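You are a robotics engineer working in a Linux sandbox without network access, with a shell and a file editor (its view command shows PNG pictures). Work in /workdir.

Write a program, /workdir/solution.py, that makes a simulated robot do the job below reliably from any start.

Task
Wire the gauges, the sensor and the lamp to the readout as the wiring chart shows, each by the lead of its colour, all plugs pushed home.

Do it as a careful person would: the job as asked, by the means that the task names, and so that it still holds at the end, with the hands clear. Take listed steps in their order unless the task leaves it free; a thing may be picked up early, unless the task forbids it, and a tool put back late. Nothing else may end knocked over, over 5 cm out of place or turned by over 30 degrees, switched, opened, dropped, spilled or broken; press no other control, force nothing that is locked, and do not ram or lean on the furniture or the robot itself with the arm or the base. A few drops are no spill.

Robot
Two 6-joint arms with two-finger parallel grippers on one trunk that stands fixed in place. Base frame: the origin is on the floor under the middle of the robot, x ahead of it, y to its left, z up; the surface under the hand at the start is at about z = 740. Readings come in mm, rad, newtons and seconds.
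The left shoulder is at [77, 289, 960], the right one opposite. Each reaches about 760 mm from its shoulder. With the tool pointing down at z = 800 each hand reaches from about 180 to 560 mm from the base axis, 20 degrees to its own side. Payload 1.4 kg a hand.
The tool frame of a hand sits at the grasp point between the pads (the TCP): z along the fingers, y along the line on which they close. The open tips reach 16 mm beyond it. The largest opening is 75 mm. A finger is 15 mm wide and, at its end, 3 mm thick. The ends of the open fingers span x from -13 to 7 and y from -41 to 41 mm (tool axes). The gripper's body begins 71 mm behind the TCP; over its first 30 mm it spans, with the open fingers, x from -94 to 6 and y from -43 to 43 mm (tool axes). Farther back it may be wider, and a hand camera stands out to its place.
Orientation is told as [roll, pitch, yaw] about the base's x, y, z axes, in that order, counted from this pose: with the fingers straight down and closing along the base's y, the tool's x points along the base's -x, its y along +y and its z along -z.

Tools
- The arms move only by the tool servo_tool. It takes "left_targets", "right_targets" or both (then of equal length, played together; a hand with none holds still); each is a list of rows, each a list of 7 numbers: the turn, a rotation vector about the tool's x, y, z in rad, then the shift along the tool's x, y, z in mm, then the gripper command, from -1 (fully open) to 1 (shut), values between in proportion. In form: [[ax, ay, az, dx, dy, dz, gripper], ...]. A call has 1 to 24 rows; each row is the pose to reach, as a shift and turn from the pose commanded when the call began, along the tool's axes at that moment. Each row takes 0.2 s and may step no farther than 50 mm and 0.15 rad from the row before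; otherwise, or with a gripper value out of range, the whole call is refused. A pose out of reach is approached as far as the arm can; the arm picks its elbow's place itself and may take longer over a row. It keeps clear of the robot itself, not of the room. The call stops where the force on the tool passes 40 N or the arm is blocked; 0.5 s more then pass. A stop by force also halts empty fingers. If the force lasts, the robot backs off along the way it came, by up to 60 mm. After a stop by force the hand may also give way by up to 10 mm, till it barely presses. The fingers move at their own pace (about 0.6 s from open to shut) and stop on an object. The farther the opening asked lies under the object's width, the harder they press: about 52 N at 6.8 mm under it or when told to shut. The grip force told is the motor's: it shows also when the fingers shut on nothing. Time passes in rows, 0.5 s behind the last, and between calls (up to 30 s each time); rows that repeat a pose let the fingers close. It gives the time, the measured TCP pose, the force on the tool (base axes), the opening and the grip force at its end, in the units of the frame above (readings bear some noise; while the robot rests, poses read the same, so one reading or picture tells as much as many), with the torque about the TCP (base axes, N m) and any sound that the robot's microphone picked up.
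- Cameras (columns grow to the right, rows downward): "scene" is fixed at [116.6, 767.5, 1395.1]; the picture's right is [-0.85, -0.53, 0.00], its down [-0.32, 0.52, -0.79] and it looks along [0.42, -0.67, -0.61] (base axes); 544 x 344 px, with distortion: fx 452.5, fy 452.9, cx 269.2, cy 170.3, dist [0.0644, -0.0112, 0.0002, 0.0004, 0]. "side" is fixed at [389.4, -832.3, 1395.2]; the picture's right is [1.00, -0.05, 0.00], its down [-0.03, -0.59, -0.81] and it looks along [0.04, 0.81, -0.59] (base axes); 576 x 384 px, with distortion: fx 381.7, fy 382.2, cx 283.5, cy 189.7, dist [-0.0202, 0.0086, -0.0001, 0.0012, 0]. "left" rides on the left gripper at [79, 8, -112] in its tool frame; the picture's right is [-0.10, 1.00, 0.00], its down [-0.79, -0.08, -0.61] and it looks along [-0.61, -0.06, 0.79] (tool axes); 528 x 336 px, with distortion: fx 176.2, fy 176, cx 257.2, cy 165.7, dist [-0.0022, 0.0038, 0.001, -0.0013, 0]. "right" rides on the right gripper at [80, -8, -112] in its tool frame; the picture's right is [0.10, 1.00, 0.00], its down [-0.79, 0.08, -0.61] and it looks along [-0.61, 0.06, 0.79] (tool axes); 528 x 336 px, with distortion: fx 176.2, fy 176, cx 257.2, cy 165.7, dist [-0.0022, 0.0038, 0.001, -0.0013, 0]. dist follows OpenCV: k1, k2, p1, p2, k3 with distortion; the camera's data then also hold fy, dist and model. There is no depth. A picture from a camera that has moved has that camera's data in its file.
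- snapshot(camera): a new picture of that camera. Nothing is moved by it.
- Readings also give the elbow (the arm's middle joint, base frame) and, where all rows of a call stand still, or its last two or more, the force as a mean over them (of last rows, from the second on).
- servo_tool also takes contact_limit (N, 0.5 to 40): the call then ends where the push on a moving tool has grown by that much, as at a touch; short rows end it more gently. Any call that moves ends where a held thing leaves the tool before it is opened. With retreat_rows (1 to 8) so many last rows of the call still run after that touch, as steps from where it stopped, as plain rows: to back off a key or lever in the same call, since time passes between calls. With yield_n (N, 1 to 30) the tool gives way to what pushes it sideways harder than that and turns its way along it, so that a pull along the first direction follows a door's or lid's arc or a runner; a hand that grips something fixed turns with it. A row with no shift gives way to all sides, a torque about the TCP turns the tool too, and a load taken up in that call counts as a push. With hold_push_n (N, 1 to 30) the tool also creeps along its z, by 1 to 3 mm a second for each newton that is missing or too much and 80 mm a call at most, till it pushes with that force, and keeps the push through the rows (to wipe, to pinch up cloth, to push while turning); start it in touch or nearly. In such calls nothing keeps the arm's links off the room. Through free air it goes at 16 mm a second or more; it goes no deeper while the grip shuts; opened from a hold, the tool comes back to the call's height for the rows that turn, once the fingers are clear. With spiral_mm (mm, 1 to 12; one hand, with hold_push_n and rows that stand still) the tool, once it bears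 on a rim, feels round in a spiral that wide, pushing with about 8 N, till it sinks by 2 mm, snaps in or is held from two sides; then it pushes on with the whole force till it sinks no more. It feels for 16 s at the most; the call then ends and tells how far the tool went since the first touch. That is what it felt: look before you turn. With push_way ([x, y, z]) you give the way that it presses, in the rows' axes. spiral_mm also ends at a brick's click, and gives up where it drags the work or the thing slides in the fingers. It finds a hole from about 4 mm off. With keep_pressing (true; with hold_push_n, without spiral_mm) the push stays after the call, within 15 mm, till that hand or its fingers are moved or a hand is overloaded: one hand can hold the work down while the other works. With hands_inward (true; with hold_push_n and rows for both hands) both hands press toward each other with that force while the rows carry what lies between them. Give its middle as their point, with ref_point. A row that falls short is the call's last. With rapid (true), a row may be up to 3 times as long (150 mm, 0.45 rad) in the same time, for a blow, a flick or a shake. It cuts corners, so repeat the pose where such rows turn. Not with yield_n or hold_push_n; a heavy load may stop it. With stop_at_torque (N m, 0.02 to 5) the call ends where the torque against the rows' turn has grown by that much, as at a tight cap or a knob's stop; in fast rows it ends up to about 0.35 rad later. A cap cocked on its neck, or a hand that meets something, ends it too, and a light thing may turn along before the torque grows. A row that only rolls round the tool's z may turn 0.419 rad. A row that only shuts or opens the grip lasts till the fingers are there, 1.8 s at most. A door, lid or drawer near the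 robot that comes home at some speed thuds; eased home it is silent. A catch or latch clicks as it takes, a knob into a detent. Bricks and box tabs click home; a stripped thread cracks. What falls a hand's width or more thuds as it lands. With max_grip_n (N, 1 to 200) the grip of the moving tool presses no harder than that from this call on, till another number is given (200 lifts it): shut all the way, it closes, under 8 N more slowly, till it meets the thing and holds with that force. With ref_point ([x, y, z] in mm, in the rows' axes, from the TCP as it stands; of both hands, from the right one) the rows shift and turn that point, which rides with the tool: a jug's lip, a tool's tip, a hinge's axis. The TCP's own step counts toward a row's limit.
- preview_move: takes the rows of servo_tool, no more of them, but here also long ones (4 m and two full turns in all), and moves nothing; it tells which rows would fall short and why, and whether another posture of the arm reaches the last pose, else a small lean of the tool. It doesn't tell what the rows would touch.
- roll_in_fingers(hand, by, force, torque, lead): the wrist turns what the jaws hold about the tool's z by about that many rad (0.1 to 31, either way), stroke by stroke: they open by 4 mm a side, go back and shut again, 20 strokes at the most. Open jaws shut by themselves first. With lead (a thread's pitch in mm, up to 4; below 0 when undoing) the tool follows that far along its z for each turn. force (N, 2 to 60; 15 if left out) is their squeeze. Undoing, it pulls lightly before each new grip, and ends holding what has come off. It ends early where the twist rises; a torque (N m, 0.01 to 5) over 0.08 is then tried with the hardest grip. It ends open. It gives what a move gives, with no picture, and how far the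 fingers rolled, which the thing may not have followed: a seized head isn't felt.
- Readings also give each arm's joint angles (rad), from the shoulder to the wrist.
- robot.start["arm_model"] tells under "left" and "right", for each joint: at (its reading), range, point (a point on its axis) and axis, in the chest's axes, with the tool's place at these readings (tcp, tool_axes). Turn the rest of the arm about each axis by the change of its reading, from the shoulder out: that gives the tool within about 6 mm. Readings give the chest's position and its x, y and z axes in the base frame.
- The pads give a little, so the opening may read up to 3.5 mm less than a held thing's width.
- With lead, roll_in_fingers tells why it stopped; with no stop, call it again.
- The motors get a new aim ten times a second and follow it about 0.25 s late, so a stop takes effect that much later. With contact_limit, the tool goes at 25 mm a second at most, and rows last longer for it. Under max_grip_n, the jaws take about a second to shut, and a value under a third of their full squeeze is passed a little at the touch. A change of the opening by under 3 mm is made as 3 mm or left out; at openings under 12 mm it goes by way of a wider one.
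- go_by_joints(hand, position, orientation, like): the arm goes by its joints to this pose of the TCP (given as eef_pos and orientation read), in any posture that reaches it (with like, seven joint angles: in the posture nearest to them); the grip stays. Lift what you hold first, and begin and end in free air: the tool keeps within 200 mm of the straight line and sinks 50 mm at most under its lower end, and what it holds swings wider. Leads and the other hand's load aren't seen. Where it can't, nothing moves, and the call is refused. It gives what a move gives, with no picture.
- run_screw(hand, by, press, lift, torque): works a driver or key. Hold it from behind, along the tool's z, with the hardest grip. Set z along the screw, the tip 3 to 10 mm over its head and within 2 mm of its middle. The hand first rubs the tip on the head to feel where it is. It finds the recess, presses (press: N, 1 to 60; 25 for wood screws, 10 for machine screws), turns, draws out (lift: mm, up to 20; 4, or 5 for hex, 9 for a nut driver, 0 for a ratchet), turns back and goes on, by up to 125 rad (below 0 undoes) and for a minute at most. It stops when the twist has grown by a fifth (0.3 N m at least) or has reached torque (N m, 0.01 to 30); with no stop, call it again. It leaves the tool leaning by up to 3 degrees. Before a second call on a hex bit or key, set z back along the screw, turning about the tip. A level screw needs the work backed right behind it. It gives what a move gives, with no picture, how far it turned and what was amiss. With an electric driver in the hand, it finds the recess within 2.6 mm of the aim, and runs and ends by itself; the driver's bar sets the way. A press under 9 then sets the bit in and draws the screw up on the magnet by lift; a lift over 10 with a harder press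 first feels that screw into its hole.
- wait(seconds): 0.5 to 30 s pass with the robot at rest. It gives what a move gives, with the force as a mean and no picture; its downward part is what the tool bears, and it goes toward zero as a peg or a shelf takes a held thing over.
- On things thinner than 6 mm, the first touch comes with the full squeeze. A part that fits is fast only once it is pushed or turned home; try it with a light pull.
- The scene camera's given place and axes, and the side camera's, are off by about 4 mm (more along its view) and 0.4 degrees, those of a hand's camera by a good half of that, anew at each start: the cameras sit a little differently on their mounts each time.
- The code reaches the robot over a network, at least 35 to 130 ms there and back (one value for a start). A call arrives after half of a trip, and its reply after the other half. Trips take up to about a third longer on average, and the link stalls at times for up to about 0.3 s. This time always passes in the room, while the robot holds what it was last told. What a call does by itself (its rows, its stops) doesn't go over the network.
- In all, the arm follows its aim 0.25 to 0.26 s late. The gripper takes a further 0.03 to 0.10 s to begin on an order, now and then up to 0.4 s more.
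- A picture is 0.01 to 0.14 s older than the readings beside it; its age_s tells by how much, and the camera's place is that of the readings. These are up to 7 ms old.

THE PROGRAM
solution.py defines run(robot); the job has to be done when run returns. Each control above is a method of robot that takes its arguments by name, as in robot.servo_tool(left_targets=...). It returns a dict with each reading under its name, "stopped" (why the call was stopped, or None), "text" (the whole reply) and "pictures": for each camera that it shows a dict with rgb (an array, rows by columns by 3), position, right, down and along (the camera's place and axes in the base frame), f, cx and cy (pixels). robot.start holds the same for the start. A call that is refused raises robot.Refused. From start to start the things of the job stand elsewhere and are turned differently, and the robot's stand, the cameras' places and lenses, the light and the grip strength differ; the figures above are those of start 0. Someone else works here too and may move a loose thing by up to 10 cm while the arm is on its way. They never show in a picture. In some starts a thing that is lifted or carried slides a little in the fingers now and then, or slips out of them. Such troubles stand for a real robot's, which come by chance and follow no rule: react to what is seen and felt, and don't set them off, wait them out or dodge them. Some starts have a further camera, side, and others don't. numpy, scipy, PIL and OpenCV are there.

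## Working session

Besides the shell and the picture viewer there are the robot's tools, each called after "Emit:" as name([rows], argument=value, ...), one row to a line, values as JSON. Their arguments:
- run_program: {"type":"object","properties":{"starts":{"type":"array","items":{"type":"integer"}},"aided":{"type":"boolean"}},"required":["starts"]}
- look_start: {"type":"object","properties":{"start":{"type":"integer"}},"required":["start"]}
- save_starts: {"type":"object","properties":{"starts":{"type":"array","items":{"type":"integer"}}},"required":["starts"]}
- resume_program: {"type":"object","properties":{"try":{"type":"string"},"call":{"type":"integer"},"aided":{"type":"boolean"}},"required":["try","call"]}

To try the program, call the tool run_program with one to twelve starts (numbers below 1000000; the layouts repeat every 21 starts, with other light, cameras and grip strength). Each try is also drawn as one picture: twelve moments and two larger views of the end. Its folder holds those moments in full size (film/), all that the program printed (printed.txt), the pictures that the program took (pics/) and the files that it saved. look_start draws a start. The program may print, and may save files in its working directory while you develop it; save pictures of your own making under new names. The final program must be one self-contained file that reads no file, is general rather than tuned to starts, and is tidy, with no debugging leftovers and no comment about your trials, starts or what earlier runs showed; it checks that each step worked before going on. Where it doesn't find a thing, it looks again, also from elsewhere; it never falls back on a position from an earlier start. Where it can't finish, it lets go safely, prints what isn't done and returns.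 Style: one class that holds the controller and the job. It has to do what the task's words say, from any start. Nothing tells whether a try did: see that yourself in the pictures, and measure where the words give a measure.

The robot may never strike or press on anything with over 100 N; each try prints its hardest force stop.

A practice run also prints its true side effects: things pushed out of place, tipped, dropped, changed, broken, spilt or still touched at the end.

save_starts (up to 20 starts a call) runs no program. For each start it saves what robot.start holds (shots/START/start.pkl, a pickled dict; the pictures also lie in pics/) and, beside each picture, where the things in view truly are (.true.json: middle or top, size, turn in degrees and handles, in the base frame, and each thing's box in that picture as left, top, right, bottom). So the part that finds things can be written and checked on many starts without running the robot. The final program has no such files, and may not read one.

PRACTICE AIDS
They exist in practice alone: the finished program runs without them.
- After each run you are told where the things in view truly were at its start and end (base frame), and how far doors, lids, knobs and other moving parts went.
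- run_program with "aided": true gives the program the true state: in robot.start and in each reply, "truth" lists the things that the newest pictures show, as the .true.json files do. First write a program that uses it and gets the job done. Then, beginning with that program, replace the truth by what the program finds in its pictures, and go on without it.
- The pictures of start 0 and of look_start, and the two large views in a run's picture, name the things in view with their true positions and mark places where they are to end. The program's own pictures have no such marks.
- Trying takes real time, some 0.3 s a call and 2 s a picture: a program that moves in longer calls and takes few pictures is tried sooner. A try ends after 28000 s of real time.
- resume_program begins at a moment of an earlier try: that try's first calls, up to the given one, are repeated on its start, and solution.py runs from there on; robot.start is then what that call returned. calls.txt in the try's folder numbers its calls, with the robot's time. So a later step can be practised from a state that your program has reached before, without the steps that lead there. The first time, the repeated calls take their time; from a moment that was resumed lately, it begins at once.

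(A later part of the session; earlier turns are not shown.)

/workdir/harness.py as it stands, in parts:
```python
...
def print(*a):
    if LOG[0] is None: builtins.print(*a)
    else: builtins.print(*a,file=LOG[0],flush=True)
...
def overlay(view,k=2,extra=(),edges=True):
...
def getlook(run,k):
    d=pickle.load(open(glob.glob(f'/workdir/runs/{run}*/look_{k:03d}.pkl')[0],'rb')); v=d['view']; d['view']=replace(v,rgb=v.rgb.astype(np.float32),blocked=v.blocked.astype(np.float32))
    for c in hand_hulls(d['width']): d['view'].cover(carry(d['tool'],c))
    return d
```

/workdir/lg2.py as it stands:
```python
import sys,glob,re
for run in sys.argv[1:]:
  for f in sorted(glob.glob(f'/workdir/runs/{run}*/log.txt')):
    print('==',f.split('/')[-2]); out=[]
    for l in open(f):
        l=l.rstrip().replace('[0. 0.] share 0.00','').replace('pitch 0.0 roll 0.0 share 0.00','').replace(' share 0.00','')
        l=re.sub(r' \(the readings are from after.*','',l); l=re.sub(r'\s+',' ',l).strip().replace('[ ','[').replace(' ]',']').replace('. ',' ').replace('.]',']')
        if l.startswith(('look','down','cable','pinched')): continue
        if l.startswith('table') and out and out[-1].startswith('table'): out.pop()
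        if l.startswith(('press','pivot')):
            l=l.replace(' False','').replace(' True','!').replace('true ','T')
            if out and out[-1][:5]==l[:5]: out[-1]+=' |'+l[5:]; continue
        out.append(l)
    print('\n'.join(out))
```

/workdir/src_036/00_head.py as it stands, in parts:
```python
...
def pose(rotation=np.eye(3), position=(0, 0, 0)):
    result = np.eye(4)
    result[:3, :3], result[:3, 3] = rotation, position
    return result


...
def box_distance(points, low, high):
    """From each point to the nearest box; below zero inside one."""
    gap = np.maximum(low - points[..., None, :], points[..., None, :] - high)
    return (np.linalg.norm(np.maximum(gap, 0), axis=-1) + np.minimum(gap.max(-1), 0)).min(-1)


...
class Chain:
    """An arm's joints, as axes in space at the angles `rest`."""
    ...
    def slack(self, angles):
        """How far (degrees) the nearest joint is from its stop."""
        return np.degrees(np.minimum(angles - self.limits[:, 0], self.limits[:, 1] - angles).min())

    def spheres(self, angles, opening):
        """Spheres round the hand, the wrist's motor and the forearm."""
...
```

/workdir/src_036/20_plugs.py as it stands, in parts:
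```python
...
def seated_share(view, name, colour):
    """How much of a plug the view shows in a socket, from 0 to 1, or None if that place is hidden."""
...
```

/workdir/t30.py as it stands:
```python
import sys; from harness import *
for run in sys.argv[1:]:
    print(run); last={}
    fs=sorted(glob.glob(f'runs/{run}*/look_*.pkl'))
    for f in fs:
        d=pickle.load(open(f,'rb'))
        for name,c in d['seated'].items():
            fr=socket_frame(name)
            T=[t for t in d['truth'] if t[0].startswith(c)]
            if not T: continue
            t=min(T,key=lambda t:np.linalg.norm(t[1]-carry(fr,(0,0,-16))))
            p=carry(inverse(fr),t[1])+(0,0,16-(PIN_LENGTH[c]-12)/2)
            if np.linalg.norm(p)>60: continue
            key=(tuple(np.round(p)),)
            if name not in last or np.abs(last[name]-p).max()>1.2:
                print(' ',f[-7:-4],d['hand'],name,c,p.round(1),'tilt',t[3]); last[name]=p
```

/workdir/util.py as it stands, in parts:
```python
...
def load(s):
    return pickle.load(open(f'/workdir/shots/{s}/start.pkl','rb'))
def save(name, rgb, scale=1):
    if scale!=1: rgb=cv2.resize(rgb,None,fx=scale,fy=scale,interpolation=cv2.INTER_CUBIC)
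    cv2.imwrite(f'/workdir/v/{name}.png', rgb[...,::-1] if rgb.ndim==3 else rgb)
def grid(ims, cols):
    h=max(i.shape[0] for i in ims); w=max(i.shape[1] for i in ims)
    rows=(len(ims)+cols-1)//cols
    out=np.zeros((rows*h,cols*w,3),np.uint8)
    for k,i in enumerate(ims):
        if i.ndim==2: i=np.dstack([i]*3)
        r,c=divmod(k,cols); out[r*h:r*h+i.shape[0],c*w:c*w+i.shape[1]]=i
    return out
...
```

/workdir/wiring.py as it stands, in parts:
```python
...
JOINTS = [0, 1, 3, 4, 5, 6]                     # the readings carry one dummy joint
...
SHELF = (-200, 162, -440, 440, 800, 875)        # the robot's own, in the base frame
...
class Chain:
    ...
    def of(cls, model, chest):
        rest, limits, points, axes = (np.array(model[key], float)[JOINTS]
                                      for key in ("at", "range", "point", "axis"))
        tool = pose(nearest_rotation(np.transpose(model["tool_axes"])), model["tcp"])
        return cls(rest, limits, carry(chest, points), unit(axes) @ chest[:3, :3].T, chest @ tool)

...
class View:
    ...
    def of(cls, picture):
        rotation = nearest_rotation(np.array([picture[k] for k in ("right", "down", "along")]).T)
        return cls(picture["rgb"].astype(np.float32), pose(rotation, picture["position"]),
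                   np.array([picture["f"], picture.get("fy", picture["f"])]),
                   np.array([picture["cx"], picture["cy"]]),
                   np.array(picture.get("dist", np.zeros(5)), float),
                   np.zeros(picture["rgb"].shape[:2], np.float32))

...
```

```bash
cd /workdir; python lg2.py 036 | grep -vE "^(check|grip|MARK|WATCH|press|SOUND.*snap|landing)" | cut -c1-130
```

```text
== 036_start0
survey 3
survey 4 0.93 [159 308] h-78; 0.88 [235 335] h-81;
PICK [159 308] h-78 (40, 0) t 20.3
closed roll -2 pitch -1 bend 36
held 8 True w 14.8 [-2.2 19.4] a-51 T-e [0.5 -1.6 -4.1] tilt 90/89
socket micrometer heading -0 lean 0
lined True [0.2 16.7] a-51 T-e [1.4 2 0.7] tilt 88/90
DONE micrometer t 82.6
survey 11 0.89 [87 260] h39;
PICK [87 260] h39 (47, 0) t 86.5
closed roll -1 pitch -1 bend -33
held 15 True w 15.2 [-4.2 16.7] a-44 T-e [1.2 -0.9 -2.4] tilt 90/89
socket 3 heading 60 lean 0
lined True [-2.8 14.5] a-45 T-e [1.5 1.4 2.2] tilt 1/0
DONE 3 t 143.4
survey 18 0.97 [6 207] h-123; 0.94 [78 173] h-129;
PICK [6 207] h-123 (5, 0) t 148.3
closed roll 0 pitch -0 bend 40
held 22 True w 15.1 [-8.2 10.8] a-85 T-e [0.5 -1 0.3] tilt 90/90
REST [120 295] h20
PICK [120 295] h20 (40, 0) t 190.2
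closed roll -0 pitch 0 bend 0
held 27 True w 15.1 [-3.9 16.9] a-50 T-e [0.4 -1.4 -2] tilt 90/90
socket height gauge heading -0 lean 0
lined True [-3.7 17] a-51 T-e [0.3 1.3 -1.1] tilt 88/90
DONE height gauge t 251.9
survey 30 0.97 [82 374] h39;
PICK [82 374] h39 (47, 0) t 256.2
closed roll 1 pitch -0 bend -52
held 34 True w 15.1 [-4.1 17.1] a-44 T-e [0.8 0.2 -0.2] tilt 90/90
socket 2 heading 85 lean 0
lined True [-3.6 14.9] a-44 T-e [0.1 1 2.1] tilt 1/0
SWEEP 1
DONE 2 t 364.0
survey 39
survey 40 0.84 [192 -355] h105; 0.70 [271 -345] h111;
PICK [192 -355] h105 (15, 0) t 389.0
closed roll 2 pitch -0 bend -38
held 44 True w 15.2 [-8.4 13] a-75 T-e [1 0.4 -2.4] tilt 91/90
REST [220 -320] h2
PICK [220 -320] h2 (40, 0) t 426.1
closed roll 1 pitch -1 bend 0
held 49 True w 15.1 [-5.3 16.9] a-51 T-e [0.1 -0.2 -1.2] tilt 89/90
socket sensor heading -0 lean 0
lined True [-5.2 16] a-49 T-e [0.8 -3.4 1] tilt 91/90
DONE sensor t 485.8
survey 52 0.88 [79 -395] h-57; 0.54 [54 -345] h120;
PICK [79 -395] h-57 (47, 0) t 490.0
closed roll -0 pitch 3 bend -12
held 56 True w 15.1 [-2.9 17.2] a-41 T-e [0.6 -1.4 -0.2] tilt 85/86
socket TRIG heading -75 lean 0
lined True [-2.1 15.6] a-41 T-e [1.5 -1 2.5] tilt 1/1
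SOUND 386 heard: pop
SWEEP 1
DONE TRIG t 574.4
survey 59 0.93 [66 -331] h81; 0.73 [141 -343] h93;
PICK [66 -331] h81 (40, 0) t 579.8
closed roll 1 pitch -1 bend -46
held 63 True w 15.1 [-4.1 16.5] a-51 T-e [0.5 0 -2.2] tilt 90/89
socket ring gauge heading -0 lean 0
lined True [-3.4 14.2] a-52 T-e [0.7 -2.7 1.1] tilt 88/90
DONE ring gauge t 647.3
survey 66 0.95 [85 -248] h-48;
PICK [85 -248] h-48 (25, 0) t 652.1
closed roll 1 pitch 2 bend 3
held 70 True w 15.0 [-6.7 14.7] a-65 T-e [0.2 -0.7 -1.7] tilt 86/88
REST [70 -295] h-68
PICK [70 -295] h-68 (47, 0) t 678.6
closed roll 1 pitch 2 bend 0
held 75 True w 15.1 [-3.6 17.7] a-42 T-e [-0.9 -0.1 -2] tilt 87/87
socket 1 heading 165 lean 0
lined True [-3.8 15.7] a-41 T-e [-0.1 0.1 3.1] tilt 0/0
DONE 1 t 748.4
survey 78 0.96 [61 -190] h69; 0.68 [136 -213] h66;
PICK [61 -190] h69 (40, 0) t 758.5
closed roll 2 pitch -1 bend -47
held 82 True w 15.1 [-4.6 15.9] a-51 T-e [0.4 -0.2 -1.1] tilt 90/89
socket lamp heading -0 lean 0
lined True [-4.7 15.4] a-50 T-e [1.1 -2.9 0.5] tilt 89/89
DONE lamp t 823.7
survey 85 0.97 [62 -426] h-57;
PICK [62 -426] h-57 (47, 0) t 827.9
closed roll 1 pitch -1 bend 38
held 89 True w 15.1 [-3.8 17] a-44 T-e [0.3 -1 -2.2] tilt 91/89
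socket OUT heading -80 lean 0
lined True [-1.7 14.2] a-44 T-e [0.6 -1.5 2] tilt 1/1
DONE OUT t 885.8
The blue plug has come out at 1.
survey 94
survey 95 0.60 [39 368] h-90; 0.51 [63 451] h90;
survey 96
survey 97
survey 98
PINCH len 346 at [115 30] h40 (30, -25)
Trying again: the blue lead is not where it can be taken.
survey 100
survey 101 0.53 [37 371] h-87;
survey 102
survey 103
survey 104
PINCH len 429 at [118 -50] h170 (44, -135)
Trying again: the blue lead is not where it can be taken.
survey 106 0.56 [34 359] h-87; 0.53 [38 377] h-87;
PINCH len 417 at [118 -50] h170 (30, 180)
Trying again: the blue lead is not where it can be taken.
survey 108 0.65 [37 354] h90; 0.58 [44 382] h-90;
PINCH len 333 at [122 32] h40 (30, 25)
Trying again: the blue lead is not where it can be taken.
survey 110
survey 111
survey 112
survey 113
survey 114
survey 115 0.64 [35 358] h90;
PINCH len 386 at [122 -18] h160 (30, 180)
Trying again: the blue lead is not where it can be taken.
survey 117
survey 118
survey 119
survey 120
survey 121
survey 122 0.65 [36 362] h90;
Trying again: no blue plug is found within reach.
survey 123
survey 124
survey 125
survey 126
survey 127 0.65 [36 360] h90;
survey 128
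Trying again: no blue plug is found within reach.
survey 129
survey 130
TIME LIMIT
== 036_start12
survey 3 0.90 [133 406] h-129;
survey 4 0.96 [134 406] h-129; 0.96 [199 360] h-129;
PICK [134 406] h-129 (15, 180) t 20.3
closed roll 1 pitch 1 bend 40
held 8 True w 15.2 [4.1 11.4] a104 T-e [0.3 4.8 1.3] tilt 90/89
REST [20 370] h131
PICK [20 370] h-49 (40, 0) t 55.7
closed roll -1 pitch 13 bend 0
held 13 True w 14.9 [-5.7 17] a-50 T-e [0.4 -1.5 0.9] tilt 77/77
socket micrometer heading -0 lean 0
lined True [-4.8 16.5] a-51 T-e [0.7 0.9 -0] tilt 90/90
DONE micrometer t 125.0
survey 16 0.91 [63 344] h69;
PICK [63 344] h69 (47, 0) t 129.2
closed roll -41 pitch -1 bend -6
held 20 True w 14.9 [-1.5 19.5] a-43 T-e [0.1 1.7 -4.3] tilt 89/90
socket 3 heading 85 lean 0
lined True [-0.5 16.9] a-43 T-e [1 1.9 1.7] tilt 0/0
DONE 3 t 202.3
survey 23 0.96 [10 245] h-129; 0.92 [82 205] h-126;
PICK [10 245] h-129 (15, 180) t 208.5
closed roll -1 pitch -0 bend 35
held 27 True w 15.2 [3.4 10.8] a105 T-e [-0.1 0.6 0.7] tilt 90/90
REST [95 270] h-97
PICK [95 270] h83 (40, 0) t 246.4
Trying again: the yellow plug is not where it was.
PICK [56 279] h123 (5, 0) t 256.6
closed roll 19 pitch -4 bend 0
held 33 True w 15.2 [-9.9 10.7] a-89 T-e [-4 0.9 -1.5] tilt 98/86
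REST [120 320] h14
PICK [120 320] h14 (40, 0) t 292.4
closed roll -1 pitch -2 bend 0
held 38 True w 15.2 [-3.9 15.1] a-52 T-e [0.1 0.7 -7.5] tilt 99/88
socket height gauge heading -0 lean 0
lined True [0.6 11.4] a-61 T-e [1.2 0.6 -1] tilt 87/89
DONE height gauge t 354.8
survey 41 0.96 [79 278] h102;
PICK [79 278] h102 (44, 0) t 358.7
closed roll -1 pitch -0 bend 4
held 45 True w 15.2 [-3.1 16.5] a-47 T-e [1 0.6 0.1] tilt 90/89
socket 2 heading 90 lean 0
lined True [-3.9 15.4] a-49 T-e [-0.1 0.6 2] tilt 2/0
DONE 2 t 430.5
survey 50
survey 51 0.90 [210 -375] h111; 0.89 [286 -352] h108; 0.63 [408 -221] h3; 0.53 [357 -224] h180;
PICK [210 -375] h111 (5, 0) t 455.6
closed roll 0 pitch 0 bend -55
held 55 True w 15.2 [-9.6 12.1] a-85 T-e [-1.7 2.3 0.4] tilt 90/90
REST [170 -320] h-22
PICK [170 -320] h-22 (40, 0) t 493.2
Trying again: there is no room round the black plug.
PICK [191 -326] h-35 (25, 0) t 498.4
closed roll -0 pitch 3 bend 0
held 61 True w 15.2 [-7.7 15.6] a-65 T-e [-0.4 -0.9 -3.1] tilt 86/87
REST [220 -345] h-26
PICK [220 -345] h-26 (40, 0) t 533.8
closed roll -0 pitch -0 bend 0
held 66 True w 15.2 [-4.6 17.5] a-50 T-e [-0.5 -1.6 -1.8] tilt 89/90
socket sensor heading -0 lean 0
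lined True [-3.7 15.1] a-48 T-e [1.3 -1.6 1] tilt 91/89
DONE sensor t 595.9
survey 69 0.92 [100 -373] h-45;
PICK [100 -373] h-45 (47, 0) t 599.9
closed roll -0 pitch -0 bend 23
held 73 True w 15.2 [-3.3 17.3] a-44 T-e [-0.6 1.7 -2.7] tilt 90/89
socket TRIG heading -70 lean 0
lined True [-2 14.6] a-42 T-e [1 -1 3.2] tilt 1/0
DONE TRIG t 654.8
survey 76 0.96 [45 -368] h102; 0.76 [147 -365] h96;
PICK [45 -368] h102 (25, 0) t 660.0
closed roll -0 pitch -0 bend -47
held 80 True w 15.2 [-6.1 15.8] a-65 T-e [1.4 -0.4 -1.1] tilt 90/90
REST [170 -320] h-7
PICK [170 -320] h-7 (40, 0) t 699.4
closed roll -0 pitch 1 bend 0
held 85 True w 15.2 [-6.1 16.7] a-50 T-e [1.1 0.4 -3.4] tilt 88/89
socket ring gauge heading -0 lean 0
Trying again: the blue plug sits badly in the fingers.
REST [145 -370] h-28
PICK [145 -370] h-28 (40, 0) t 759.7
closed roll 0 pitch 0 bend 0
held 92 True w 15.2 [-4.9 17.5] a-50 T-e [0.6 0.8 -3.8] tilt 89/90
socket ring gauge heading -0 lean 0
lined True [-3.8 15] a-49 T-e [1.8 -2.9 1.7] tilt 90/90
DONE ring gauge t 820.7
survey 95 0.92 [96 -310] h-60;
PICK [96 -310] h-60 (47, 0) t 825.5
closed roll -3 pitch 15 bend 4
held 99 True w 15.2 [-4.8 17] a-44 T-e [-0.2 -0.6 -2.6] tilt 80/76
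socket 1 heading 170 lean 0
lined True [-3.1 13.2] a-48 T-e [-0.8 0.6 2.9] tilt 0/0
DONE 1 t 889.7
survey 102 0.95 [31 -230] h69; 0.92 [105 -240] h69;
PICK [31 -230] h69 (40, 0) t 900.8
closed roll 0 pitch -0 bend -48
held 106 True w 15.2 [-4.3 16.3] a-50 T-e [1 0.7 -1.6] tilt 90/90
socket lamp heading -0 lean 0
lined True [-3.2 15.4] a-51 T-e [1.2 -1.7 1] tilt 89/90
DONE lamp t 967.9
survey 109 0.94 [43 -456] h-66;
PICK [43 -456] h-66 (47, 0) t 972.1
closed roll 1 pitch -1 bend 16
held 113 True w 15.2 [-3.7 16.5] a-43 T-e [2.5 0.1 -2.5] tilt 89/90
socket OUT heading -75 lean 0
lined True [-1.5 14.2] a-42 T-e [0.6 -1.6 3.4] tilt 1/1
DONE OUT t 1029.2
The blue plug has come out at 1.
survey 118
survey 119
survey 120
survey 121
survey 122
survey 123
Trying again: no blue plug is found within reach.
survey 124
survey 125
survey 126
survey 127
survey 128
survey 129
Trying again: no blue plug is found within reach.
survey 130
survey 131
survey 132
survey 133
survey 134
survey 135
PINCH len 280 at [82 25] h-70 (44, 180)
Trying again: the blue lead is not where it can be taken.
survey 137
survey 138
TIME LIMIT
== 036_start13
survey 3 0.94 [46 337] h-84; 0.91 [125 352] h-84;
PICK [125 352] h-84 (40, 0) t 12.8
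closed roll -2 pitch -0 bend -42
held 7 True w 15.1 [-3.5 16.5] a-50 T-e [-1.1 1 -5.2] tilt 90/90
socket micrometer heading -0 lean 0
lined True [-2.6 13.9] a-51 T-e [1.3 4.7 3.1] tilt 90/90
DONE micrometer t 74.6
survey 10 0.96 [82 199] h39;
PICK [82 199] h39 (25, 0) t 78.6
closed roll -1 pitch -0 bend -31
held 14 True w 15.1 [-7 15.7] a-65 T-e [0.5 1.5 3.5] tilt 90/90
REST [95 270] h46
PICK [95 270] h46 (47, 0) t 102.6
Trying again: there is no room round the red plug.
PICK [86 251] h60 (25, 0) t 105.7
closed roll -0 pitch -1 bend 0
held 20 True w 15.1 [-6.8 16.1] a-66 T-e [0.6 0.2 3.1] tilt 90/89
REST [95 320] h68
PICK [95 320] h68 (47, 0) t 127.2
closed roll 0 pitch -7 bend 0
held 25 True w 15.1 [-3.6 15.6] a-50 T-e [0.5 0.3 2.3] tilt 96/83
socket 3 heading 60 lean 3
lined True [-3.1 12.6] a-49 T-e [-4.2 -0.3 3.2] tilt 3/3
DONE 3 t 180.2
survey 28 0.93 [27 234] h-105; 0.70 [-51 247] h-102;
PICK [-51 247] h-102 (40, 0) t 185.3
closed roll -1 pitch -1 bend 38
held 32 True w 15.0 [-4.3 16.5] a-50 T-e [0.8 1.2 -4.8] tilt 90/89
socket height gauge heading -0 lean 0
lined True [-4.2 16.8] a-51 T-e [-0.4 4.1 1.5] tilt 89/90
DONE height gauge t 247.1
survey 35 0.92 [86 348] h21;
PICK [86 348] h21 (47, 0) t 251.1
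closed roll 0 pitch -0 bend -67
held 39 True w 15.1 [-2.7 17.1] a-43 T-e [-1 1.2 2.5] tilt 90/90
socket 2 heading 75 lean 0
lined True [-2.9 15.2] a-43 T-e [-4.4 0.2 2.3] tilt 1/0
DONE 2 t 316.6
survey 44 0.70 [127 -346] h81;
survey 45 0.91 [129 -345] h81; 0.88 [207 -360] h81;
PICK [129 -345] h81 (35, 0) t 338.9
closed roll 1 pitch -1 bend -42
held 49 True w 15.1 [-4.4 17.2] a-55 T-e [1 -1.3 0.6] tilt 90/89
socket sensor heading -0 lean 0
lined True [-3.3 14.3] a-58 T-e [0.7 2 1.9] tilt 86/89
DONE sensor t 396.8
survey 52 0.88 [108 -379] h-51;
PICK [108 -379] h-51 (47, 0) t 400.7
closed roll 0 pitch 1 bend -6
held 56 True w 15.0 [-3.2 16.4] a-43 T-e [1.7 4.3 -5.6] tilt 88/89
socket TRIG heading -90 lean 0
lined True [0.6 11.9] a-42 T-e [5.2 0.3 2.7] tilt 1/0
DONE TRIG t 453.0
survey 59 0.94 [-3 -305] h96; 0.89 [79 -296] h93;
PICK [-3 -305] h96 (15, 0) t 458.7
closed roll -0 pitch -1 bend -43
held 63 True w 15.1 [-8.1 15.4] a-75 T-e [0.2 -0.7 1] tilt 90/89
REST [170 -320] h-11
PICK [170 -320] h-11 (40, 0) t 497.1
closed roll -1 pitch 1 bend 0
held 68 True w 15.0 [-4.4 16.9] a-50 T-e [-0.1 2.6 -3.5] tilt 89/89
socket ring gauge heading -0 lean 0
lined True [-2.7 14] a-50 T-e [1.4 1.2 2.7] tilt 89/90
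DONE ring gauge t 554.4
survey 71 0.92 [76 -249] h-54;
PICK [76 -249] h-54 (25, 0) t 558.4
closed roll 1 pitch -0 bend 1
held 75 True w 15.1 [-6.5 16.5] a-65 T-e [-0.1 3.5 -5.5] tilt 91/89
REST [70 -270] h-51
PICK [70 -270] h-51 (47, 0) t 582.8
Trying again: there is no room round the blue plug.
PICK [71 -266] h-61 (25, 0) t 586.1
closed roll 0 pitch -0 bend 0
held 81 True w 15.1 [-6.8 16.8] a-66 T-e [-0.3 2.8 -4.6] tilt 90/90
REST [45 -220] h-29
PICK [45 -220] h-29 (47, 0) t 609.7
Trying again: there is no room round the blue plug.
PICK [50 -220] h-50 (25, 0) t 613.2
closed roll 0 pitch 3 bend 0
held 87 True w 15.1 [-8 15.8] a-64 T-e [-0.1 3.3 -4.3] tilt 84/87
REST [145 -345] h-59
PICK [145 -345] h-59 (47, 0) t 638.3
closed roll 0 pitch -0 bend 0
held 92 True w 15.1 [-3.4 17.4] a-43 T-e [1 4.3 -5.3] tilt 90/90
socket 1 heading 150 lean 0
lined True [-1.8 13.4] a-42 T-e [-0.1 -4.6 2.6] tilt 1/0
DONE 1 t 691.1
survey 95 0.95 [-14 -179] h108; 0.90 [68 -150] h102;
PICK [-14 -179] h108 (35, 0) t 700.0
Trying again: there is no room round the orange plug.
PICK [-15 -177] h111 (25, 0) t 711.2
closed roll -0 pitch -1 bend -47
held 101 True w 15.1 [-6.7 16] a-66 T-e [0.6 -3.4 2] tilt 90/89
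REST [95 -295] h-24
PICK [95 -295] h-24 (40, 0) t 747.0
closed roll -0 pitch -0 bend 0
held 106 True w 15.1 [-5.1 18.1] a-50 T-e [-0.3 5.9 -3.1] tilt 90/89
socket lamp heading -0 lean 0
lined True [-4.4 16] a-51 T-e [1.7 5.6 1.3] tilt 88/90
DONE lamp t 802.3
survey 109 0.95 [77 -372] h-39;
PICK [77 -372] h-39 (47, 0) t 806.6
closed roll 0 pitch -1 bend 41
held 113 True w 15.2 [-3.5 17.7] a-44 T-e [1 4.1 -4.6] tilt 90/89
socket OUT heading -95 lean 0
lined True [-0.8 13.1] a-44 T-e [4.3 0.4 2.8] tilt 1/0
DONE OUT t 861.2
The blue plug has come out at 1.
survey 118
survey 119
survey 120
survey 121
survey 122
PINCH len 253 at [115 -52] h-180 (30, 155)
Trying again: the blue lead is not where it can be taken.
survey 124
survey 125
survey 126
survey 127
survey 128
PINCH len 253 at [115 -52] h-180 (30, 155)
Trying again: the blue lead is not where it can be taken.
survey 130
survey 131
survey 132
survey 133
survey 134
PINCH len 485 at [-40 215] h-90 (20, 180)
Trying again: the blue lead is not where it can be taken.
survey 136
survey 137
survey 138
survey 139
survey 140
PINCH len 486 at [-42 215] h-90 (20, 180)
Trying again: the blue lead is not where it can be taken.
survey 142
survey 143
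survey 144
survey 145
survey 146
PINCH len 490 at [-40 220] h-90 (20, 180)
Trying again: the blue lead is not where it can be taken.
survey 148
survey 149
survey 150
survey 151
survey 152
PINCH len 485 at [-40 215] h-90 (20, 180)
Trying again: the blue lead is not where it can be taken.
survey 154
survey 155
survey 156
survey 157
survey 158
PINCH len 485 at [-40 215] h-90 (20, 180)
Trying again: the blue lead is not where it can be taken.
survey 160
survey 161
TIME LIMIT
== 036_start2
survey 3 0.95 [132 397] h-114;
survey 4 0.97 [207 368] h-114; 0.97 [133 397] h-114;
PICK [133 397] h-114 (15, 0) t 21.9
closed roll -0 pitch -1 bend 41
held 8 True w 15.1 [-8.8 14.1] a-76 T-e [-0 0.8 -0.6] tilt 90/89
REST [120 295] h13
PICK [120 295] h13 (40, 0) t 57.9
closed roll -1 pitch 2 bend 0
held 13 True w 15.1 [-4.7 17] a-50 T-e [0.2 -0.2 -2.4] tilt 88/88
socket micrometer heading -0 lean 0
lined True [-3.2 14.7] a-50 T-e [1.4 1.9 1.9] tilt 90/90
DONE micrometer t 116.1
survey 16 0.92 [69 285] h51;
PICK [69 285] h51 (47, 0) t 120.4
closed roll -0 pitch 1 bend -9
held 20 True w 15.1 [-2.1 17.4] a-43 T-e [-0.4 -0.6 -0.8] tilt 88/89
socket 3 heading 60 lean 0
lined True [-2.1 13.5] a-42 T-e [1.3 0.4 2.4] tilt 0/1
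DONE 3 t 176.7
survey 23 0.97 [-32 204] h-93; 0.97 [50 205] h-93;
PICK [-32 204] h-93 (40, 0) t 181.7
closed roll -2 pitch -1 bend 40
held 27 True w 15.1 [-3.6 17.1] a-51 T-e [-0.2 0.4 -2.9] tilt 90/89
socket height gauge heading -0 lean 0
lined True [-2.6 15.5] a-52 T-e [0.9 1.7 0.9] tilt 89/90
DONE height gauge t 248.3
survey 30 0.94 [73 366] h36;
PICK [73 366] h36 (47, 0) t 252.3
closed roll 0 pitch 0 bend -57
held 34 True w 15.1 [-3.5 18.3] a-44 T-e [-0.1 0.5 -0.5] tilt 90/90
socket 2 heading 65 lean 0
lined True [-2.9 15.4] a-45 T-e [-0.6 -0.2 2.8] tilt 1/1
DONE 2 t 307.4
survey 39
survey 40 0.91 [195 -322] h63; 0.89 [266 -358] h60;
PICK [195 -322] h63 (40, 0) t 329.9
closed roll -0 pitch 1 bend -45
held 44 True w 15.1 [-2.9 17.9] a-49 T-e [0.2 0.6 -4.1] tilt 90/89
socket sensor heading -0 lean 0
lined True [-2.1 15.2] a-48 T-e [1.4 0.4 -0.4] tilt 92/90
DONE sensor t 394.9
survey 47 0.83 [65 -320] h-48;
PICK [65 -320] h-48 (47, 0) t 399.6
closed roll -1 pitch 0 bend 37
held 51 True w 15.1 [-3.7 17.4] a-43 T-e [1.9 2.3 2.6] tilt 90/90
socket TRIG heading -100 lean 0
lined True [-3.2 16.7] a-43 T-e [0.4 -0.2 1.9] tilt 0/0
SOUND 327 heard: pop
SWEEP 1
DONE TRIG t 485.4
survey 54 0.94 [6 -323] h99; 0.87 [89 -309] h99;
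PICK [6 -323] h99 (15, 180) t 491.6
closed roll -0 pitch 1 bend -40
held 58 True w 15.1 [4.3 13.2] a104 T-e [0 1 0.9] tilt 90/89
REST [70 -345] h-130
PICK [70 -345] h50 (40, 0) t 526.7
closed roll -1 pitch 11 bend 0
held 63 True w 15.1 [-4.4 16.6] a-50 T-e [1.9 0.9 -3.4] tilt 79/79
socket ring gauge heading -0 lean 0
lined True [-3.1 15.5] a-50 T-e [-0.3 -1.3 0.2] tilt 91/90
DONE ring gauge t 594.8
survey 66 0.78 [129 -297] h-51;
PICK [129 -297] h-51 (47, 0) t 599.2
closed roll 5 pitch 7 bend 2
held 70 True w 15.1 [-2.9 17.3] a-43 T-e [0.2 1.6 -3.5] tilt 85/82
socket 1 heading 150 lean 0
lined True [1.1 11.9] a-46 T-e [-1.5 0.6 2.3] tilt 1/0
DONE 1 t 662.5
survey 73 0.92 [60 -147] h120; 0.92 [-3 -195] h120;
PICK [-3 -195] h120 (15, 180) t 670.9
STOP 477 stopped in row 2 (right hand): the force on the tool passed its limit at 40 N
closed roll -2 pitch 0 bend -58
held 77 True w 15.1 [4.1 12.2] a105 T-e [-1.6 1 -1] tilt 90/90
REST [70 -320] h-127
PICK [70 -320] h53 (40, 0) t 710.5
closed roll -1 pitch 6 bend 0
held 82 True w 15.1 [-5.6 15.9] a-48 T-e [0.1 0.6 -2.7] tilt 81/84
socket lamp heading -0 lean 0
lined True [-5.6 14.7] a-46 T-e [1.4 -0.2 -0.4] tilt 88/89
DONE lamp t 780.3
survey 85 0.93 [129 -404] h-42;
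PICK [129 -404] h-42 (47, 0) t 784.9
closed roll 1 pitch -1 bend 19
held 89 True w 15.0 [-1.7 17.1] a-44 T-e [0.9 1.7 -3.4] tilt 90/89
socket OUT heading -100 lean 0
lined True [2.2 11.1] a-44 T-e [-0.3 1.2 2.3] tilt 1/0
DONE OUT t 842.0
The blue plug has come out at 1.
survey 94
survey 95
survey 96
survey 97
survey 98
PINCH len 475 at [-28 208] h-90 (20, 180)
Trying again: the blue lead is not where it can be taken.
survey 100
survey 101
survey 102
survey 103
survey 104
PINCH len 468 at [-28 200] h-90 (20, 180)
Trying again: the blue lead is not where it can be taken.
survey 106
survey 107
survey 108
survey 109
survey 110
PINCH len 470 at [-28 202] h-90 (20, 180)
Trying again: the blue lead is not where it can be taken.
survey 112
survey 113
survey 114
survey 115
survey 116
PINCH len 472 at [-28 205] h-80 (20, 180)
Trying again: the blue lead is not where it can be taken.
survey 118
survey 119
survey 120
survey 121
survey 122
PINCH len 475 at [-28 208] h-80 (20, 180)
Trying again: the blue lead is not where it can be taken.
survey 124
survey 125
survey 126
survey 127
survey 128
PINCH len 510 at [-30 242] h-90 (20, 180)
Trying again: the blue lead is not where it can be taken.
survey 130
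survey 131
survey 132
survey 133
survey 134
PINCH len 500 at [-30 232] h-90 (20, 180)
Trying again: the blue lead is not where it can be taken.
survey 136
TIME LIMIT
```

```bash
cd /workdir && python - <<'E'
from harness import *; import util
ims=[]
for run,ks in (('036_start0',(92,93)),('036_start13',(116,117))):
  for k in ks:
    d=getlook(run,k); v=d['view']
    print(run,k,{n:(None if (s:=seated_share(v,n,c)) is None else round(float(s),2)) for n,c in d['seated'].items()})
    ims.append(util.lab(overlay(v,1.5,[],False)[::-1,::-1],k))
util.save('a',util.grid(ims,2))
E
for s in 0 2 12 13; do python t30.py 036_start$s | grep -E "sensor|lamp|TRIG|OUT" | cut -c1-80; done
```

```text
036_start0 92 {'micrometer': 1.0, '3': 0.98, 'height gauge': None, '2': 0.37, 'sensor': 0.98, 'TRIG': 0.92, 'ring gauge': 1.0, '1': None, 'lamp': None, 'OUT': 1.0}
036_start0 93 {'micrometer': None, '3': 0.11, 'height gauge': None, '2': 0.13, 'sensor': None, 'TRIG': 0.59, 'ring gauge': None, '1': 0.04, 'lamp': None, 'OUT': 1.0}
036_start13 116 {'micrometer': 1.0, '3': 0.97, 'height gauge': 1.0, '2': None, 'sensor': 1.0, 'TRIG': 0.93, 'ring gauge': 1.0, '1': None, 'lamp': None, 'OUT': 1.0}
036_start13 117 {'micrometer': None, '3': 0.02, 'height gauge': None, '2': 0.17, 'sensor': None, 'TRIG': 0.43, 'ring gauge': None, '1': 0.08, 'lamp': 1.0, 'OUT': 1.0}
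  052 right sensor black [0. 0. 0.] tilt 91
  059 right TRIG black [-0.  0.  1.] tilt 1
  085 right lamp orange [0. 0. 0.] tilt 90
  092 right OUT orange [-0.  0.  1.] tilt 1
  047 right sensor black [1. 0. 0.] tilt 91
  054 right TRIG black [-0.  0.  1.] tilt 1
  085 right lamp orange [0. 0. 0.] tilt 89
  092 right OUT orange [-0.  0.  1.] tilt 1
  069 right sensor black [1. 0. 0.] tilt 92
  076 right TRIG black [-0.  0.  1.] tilt 1
  109 right lamp orange [0. 0. 0.] tilt 89
  116 right OUT orange [-0.  0.  1.] tilt 1
  052 right sensor black [-1.  4.  1.] tilt 87
  059 right TRIG black [-2.  4.  1.] tilt 1
  109 right lamp orange [0. 4. 2.] tilt 89
  116 right OUT orange [-2.  4.  1.] tilt 1
```

View /workdir/v/a.png

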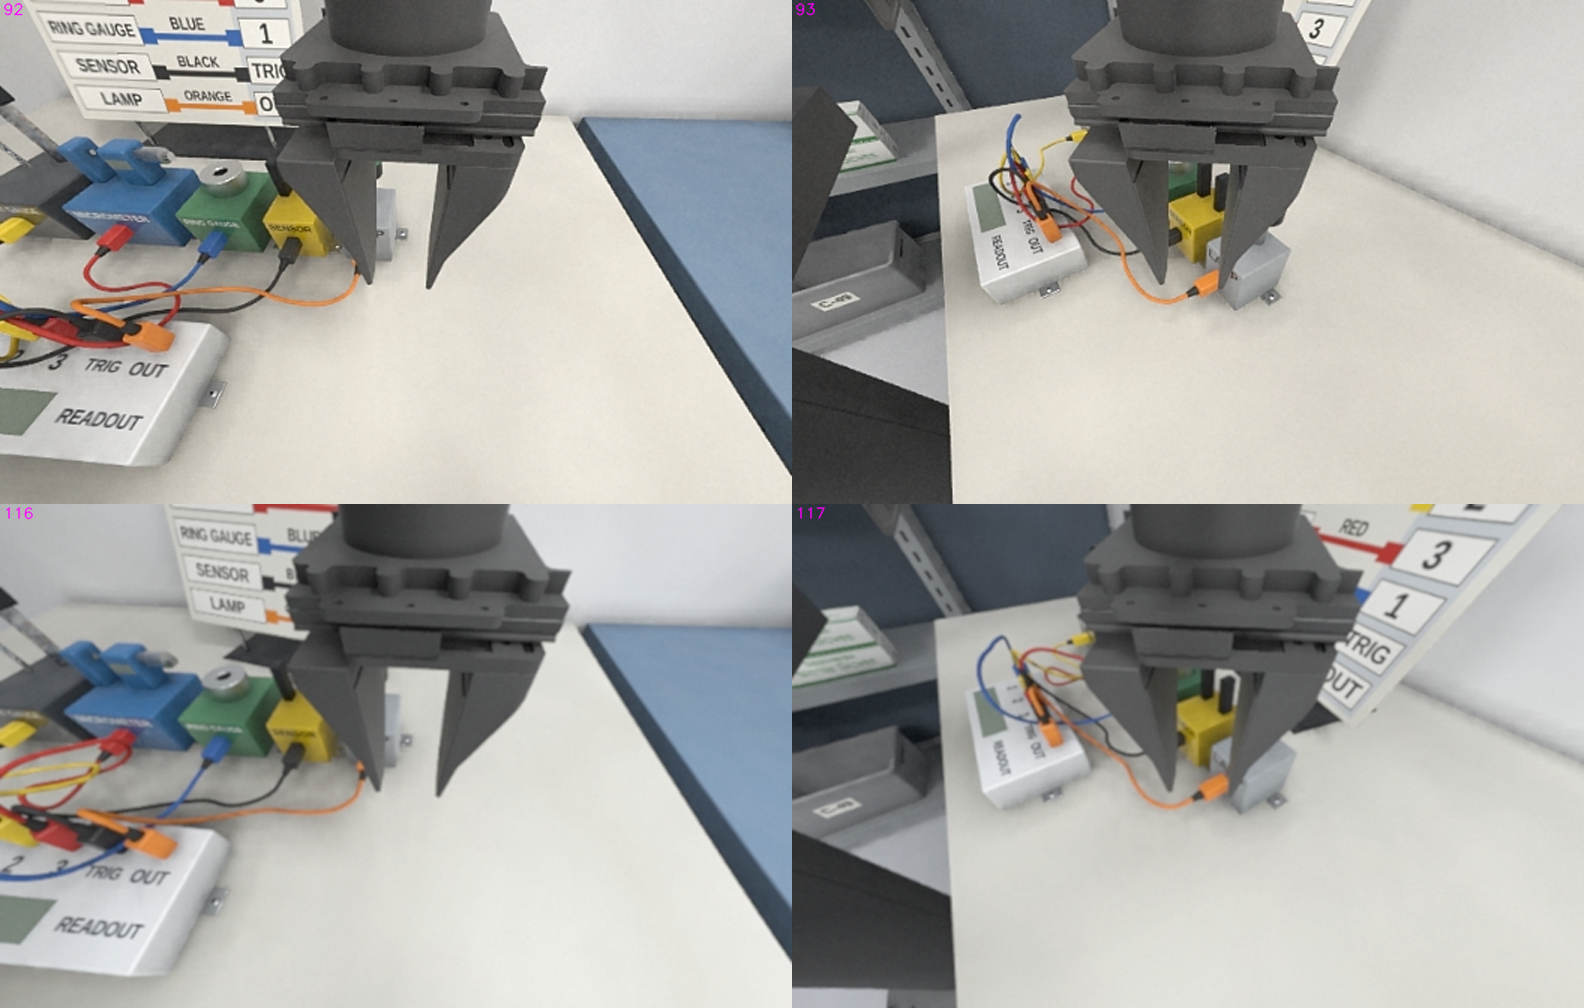

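```bash
cd /workdir && grep -n -B7 -A6 "STOP" runs/036_start2/log.txt | cut -c1-170; sed -n 470,482p runs/036_start2/calls.txt | cut -c1-150; grep -B9 "sits badly" runs/036_start12/log.txt | cut -c1-170; python - <<'E'
from harness import *
for run,ks in (('036_start2',range(74,79)),('035_start9',range(29,34))):
  for k in ks:
    d=getlook(run,k); r=d['reading']; h=d['hand']
    print(k,d['tool'][:3,3].round(1),'F',r[h+'_ft_force'],'T',r[h+'_torque'],'q',np.round(np.array(r[h+'_joint angles'])[JOINTS],2).tolist())
E
```

```text
285-MARK fetch463 call 463 t 662.5 look 72
286-  look 73 right call 467 backing 149 corr [-0.  -0.1  0. ] [ 0. -0. -0.] 
287-  survey 73 0.92 [  60. -147.] h120; 0.92 [  -3. -195.] h120;
288-  PICK [  -3. -195.] h120 (15, 180) t 670.9
289-  look 74 right call 470 backing 103 corr [ 0.3 -1.   1.4] [-0.1  0.  -0. ] 
290-  look 75 right call 473 backing 88 corr [-0.6  0.7  1. ] [-0.3  0.2  0.3] 
291-  look 76 right call 476 backing 82 corr [-0.5 -1.5  0.8] [-0.   0.1 -0.2] 
292:   STOP 477 stopped in row 2 (right hand): the force on the tool passed its limit at 40 N (the readings are from after the stop); the commanded pose is now the measur
293-  look 77 right call 479 backing 70 corr [ 1.1  1.2 -0.7] [-0.   0.   0.2] 
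294-  closed roll -2 pitch 0 bend -58
295-  grip w 15.1
296-  held 77 True w 15.1 [ 4.1 12.2] a105 T-e [-1.6  1.  -1. ] tilt 90/90
297-  REST [  70. -320.] h-127
298-  landing [  90 -500]
470 677.8 s snapshot
471 680.5 s servo_tool
472 681.6 s wait
473 681.7 s snapshot
474 683.5 s servo_tool
475 684.6 s wait
476 684.7 s snapshot
477 686.8 s servo_tool
478 687.9 s wait
479 688.0 s snapshot
480 689.9 s servo_tool
481 690.9 s servo_tool
482 696.7 s servo_tool
  held 85 True w 15.2 [-6.1 16.7] a-50 T-e [ 1.1  0.4 -3.4] tilt 88/89
  landing [  70. -345.]
MARK ring gauge_held call 503 t 722.4 look 85
  socket ring gauge heading -0 lean 0
  look 86 right call 506 backing 88 corr [-0.7 -0.8 -0.9] [-0.3 -0.   0.3] T-e [ 0.6 -0.  -2.6] tilt 90/89
  check 86 clear 6.7 w 15.2 [-5.6 17.1] a-51 T-e [ 0.  -0.  -2.4] tilt 90/89
  look 87 right call 509 backing 101 corr [-0.1 -0.8 -0.3] [-0.  0. -0.] T-e [ 0.3  0.1 -1.7] tilt 88/90
  check 87 clear 4.3 w 15.2 [-8.3 15.3] a-41 T-e [ 3.7  0.1 -2. ] tilt 88/80
  press 6 [ 5.   9.9 -6.7] F [-16.  -3.  -9.] False true [ 5. 12. -9.] 97
Trying again: the blue plug sits badly in the fingers.
74 [  -1.1 -194.7   85.5] F [-1.0, -1.3, 0.2] T [0.02, 0.01, 0.02] q [-0.04, 0.26, 2.19, 0.59, 1.81, 0.98]
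75 [  -2.9 -198.8   48.8] F [0.3, -0.4, 0.2] T [0.03, 0.0, -0.01] q [-0.05, 0.35, 2.26, 0.4, 1.79, 0.86]
76 [  -3.7 -198.6   37.5] F [-0.2, 0.6, -0.3] T [0.03, 0.04, 0.04] q [-0.05, 0.39, 2.27, 0.35, 1.79, 0.86]
77 [  -3.9 -197.9   22.2] F [-0.4, 0.4, 0.8] T [-0.02, -0.01, -0.03] q [-0.05, 0.44, 2.29, 0.29, 1.79, 0.86]
78 [  71.7 -322.2   53.2] F [-0.1, 0.0, 0.2] T [0.01, 0.03, 0.0] q [-0.36, 0.68, 1.68, 0.88, 1.84, 1.85]
29 [-27.7 288.2  84.2] F [-0.5, -0.5, 0.4] T [-0.01, 0.01, -0.02] q [0.04, -0.07, 2.56, 0.66, 1.49, -2.0]
30 [-28.3 285.3  48.9] F [0.1, 0.1, 0.3] T [0.02, -0.02, -0.03] q [0.06, 0.06, 2.63, 0.46, 1.48, -1.98]
31 [-29.7 284.9  34.7] F [0.0, 0.4, -0.8] T [-0.01, -0.03, 0.01] q [0.06, 0.12, 2.65, 0.37, 1.48, -1.96]
32 [-28.  285.1  19.7] F [-2.0, -2.7, 11.4] T [0.1, 0.17, 0.06] q [0.06, 0.2, 2.66, 0.28, 1.48, -1.96]
33 [ 63.5 292.6  48.8] F [0.6, -0.5, 1.3] T [0.0, 0.02, 0.0] q [-0.07, 0.46, 2.08, 0.49, 1.57, -0.01]
```

```bash
cd /workdir && python - <<'E'
from harness import *; import util
ims=[]
for run,ks in (('036_start2',(76,77)),('035_start9',(31,32)),('036_start12',(86,87))):
  for k in ks:
    d=getlook(run,k); v=d['view']
    im=overlay(v,2,[],False)[40*2:300*2,127*2:387*2]
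    ims.append(util.lab(im[::-1,::-1],k))
    h=d['hand']; ch=Chain.of(pickle.load(open(f'runs/{run}/start.pkl','rb'))['arm_model'][h],pose(position=(0,0,960)))
    q=np.array(d['reading'][h+'_joint angles'])[JOINTS]; sp=ch.spheres(q,30); lo,hi=np.reshape(SHELF,(3,2)).T
    g=box_distance(sp[:,:3],lo[None],hi[None])-sp[:,3]; i=g.argmin()
    print(run,k,'shelf gap %.0f'%g[i],i,len(sp),sp[i].round(),'elbow',d['reading'][h+'_elbow'],'slack %.1f'%ch.slack(q),ch.limits.round(2).tolist() if k==76 else '')
util.save('a',util.grid(ims,3))
E
```

```text
036_start2 76 shelf gap 102 36 53 [ 285. -225.  864.   21.] elbow [180.0, -306.0, 1203.9] slack 44.8 [[-2.58, 3.02], [-1.54, 2.06], [0.03, 3.05], [-1.54, 1.54], [0.03, 3.11], [-2.06, 2.06]]
036_start2 77 shelf gap 102 36 53 [ 285. -225.  849.   21.] elbow [191.0, -306.0, 1198.9] slack 44.0 
035_start9 31 shelf gap 35 26 53 [213. 263. 853.  16.] elbow [112.0, 296.8, 1222.0] slack 5.9 
035_start9 32 shelf gap 37 26 53 [215. 263. 837.  16.] elbow [132.8, 295.9, 1219.1] slack 5.9 
036_start12 86 shelf gap 116 36 53 [299.  31. 820.  21.] elbow [197.0, -152.0, 1150.8] slack 59.7 
036_start12 87 shelf gap 132 36 53 [315.  32. 822.  21.] elbow [206.8, -150.0, 1143.0] slack 60.8 
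```

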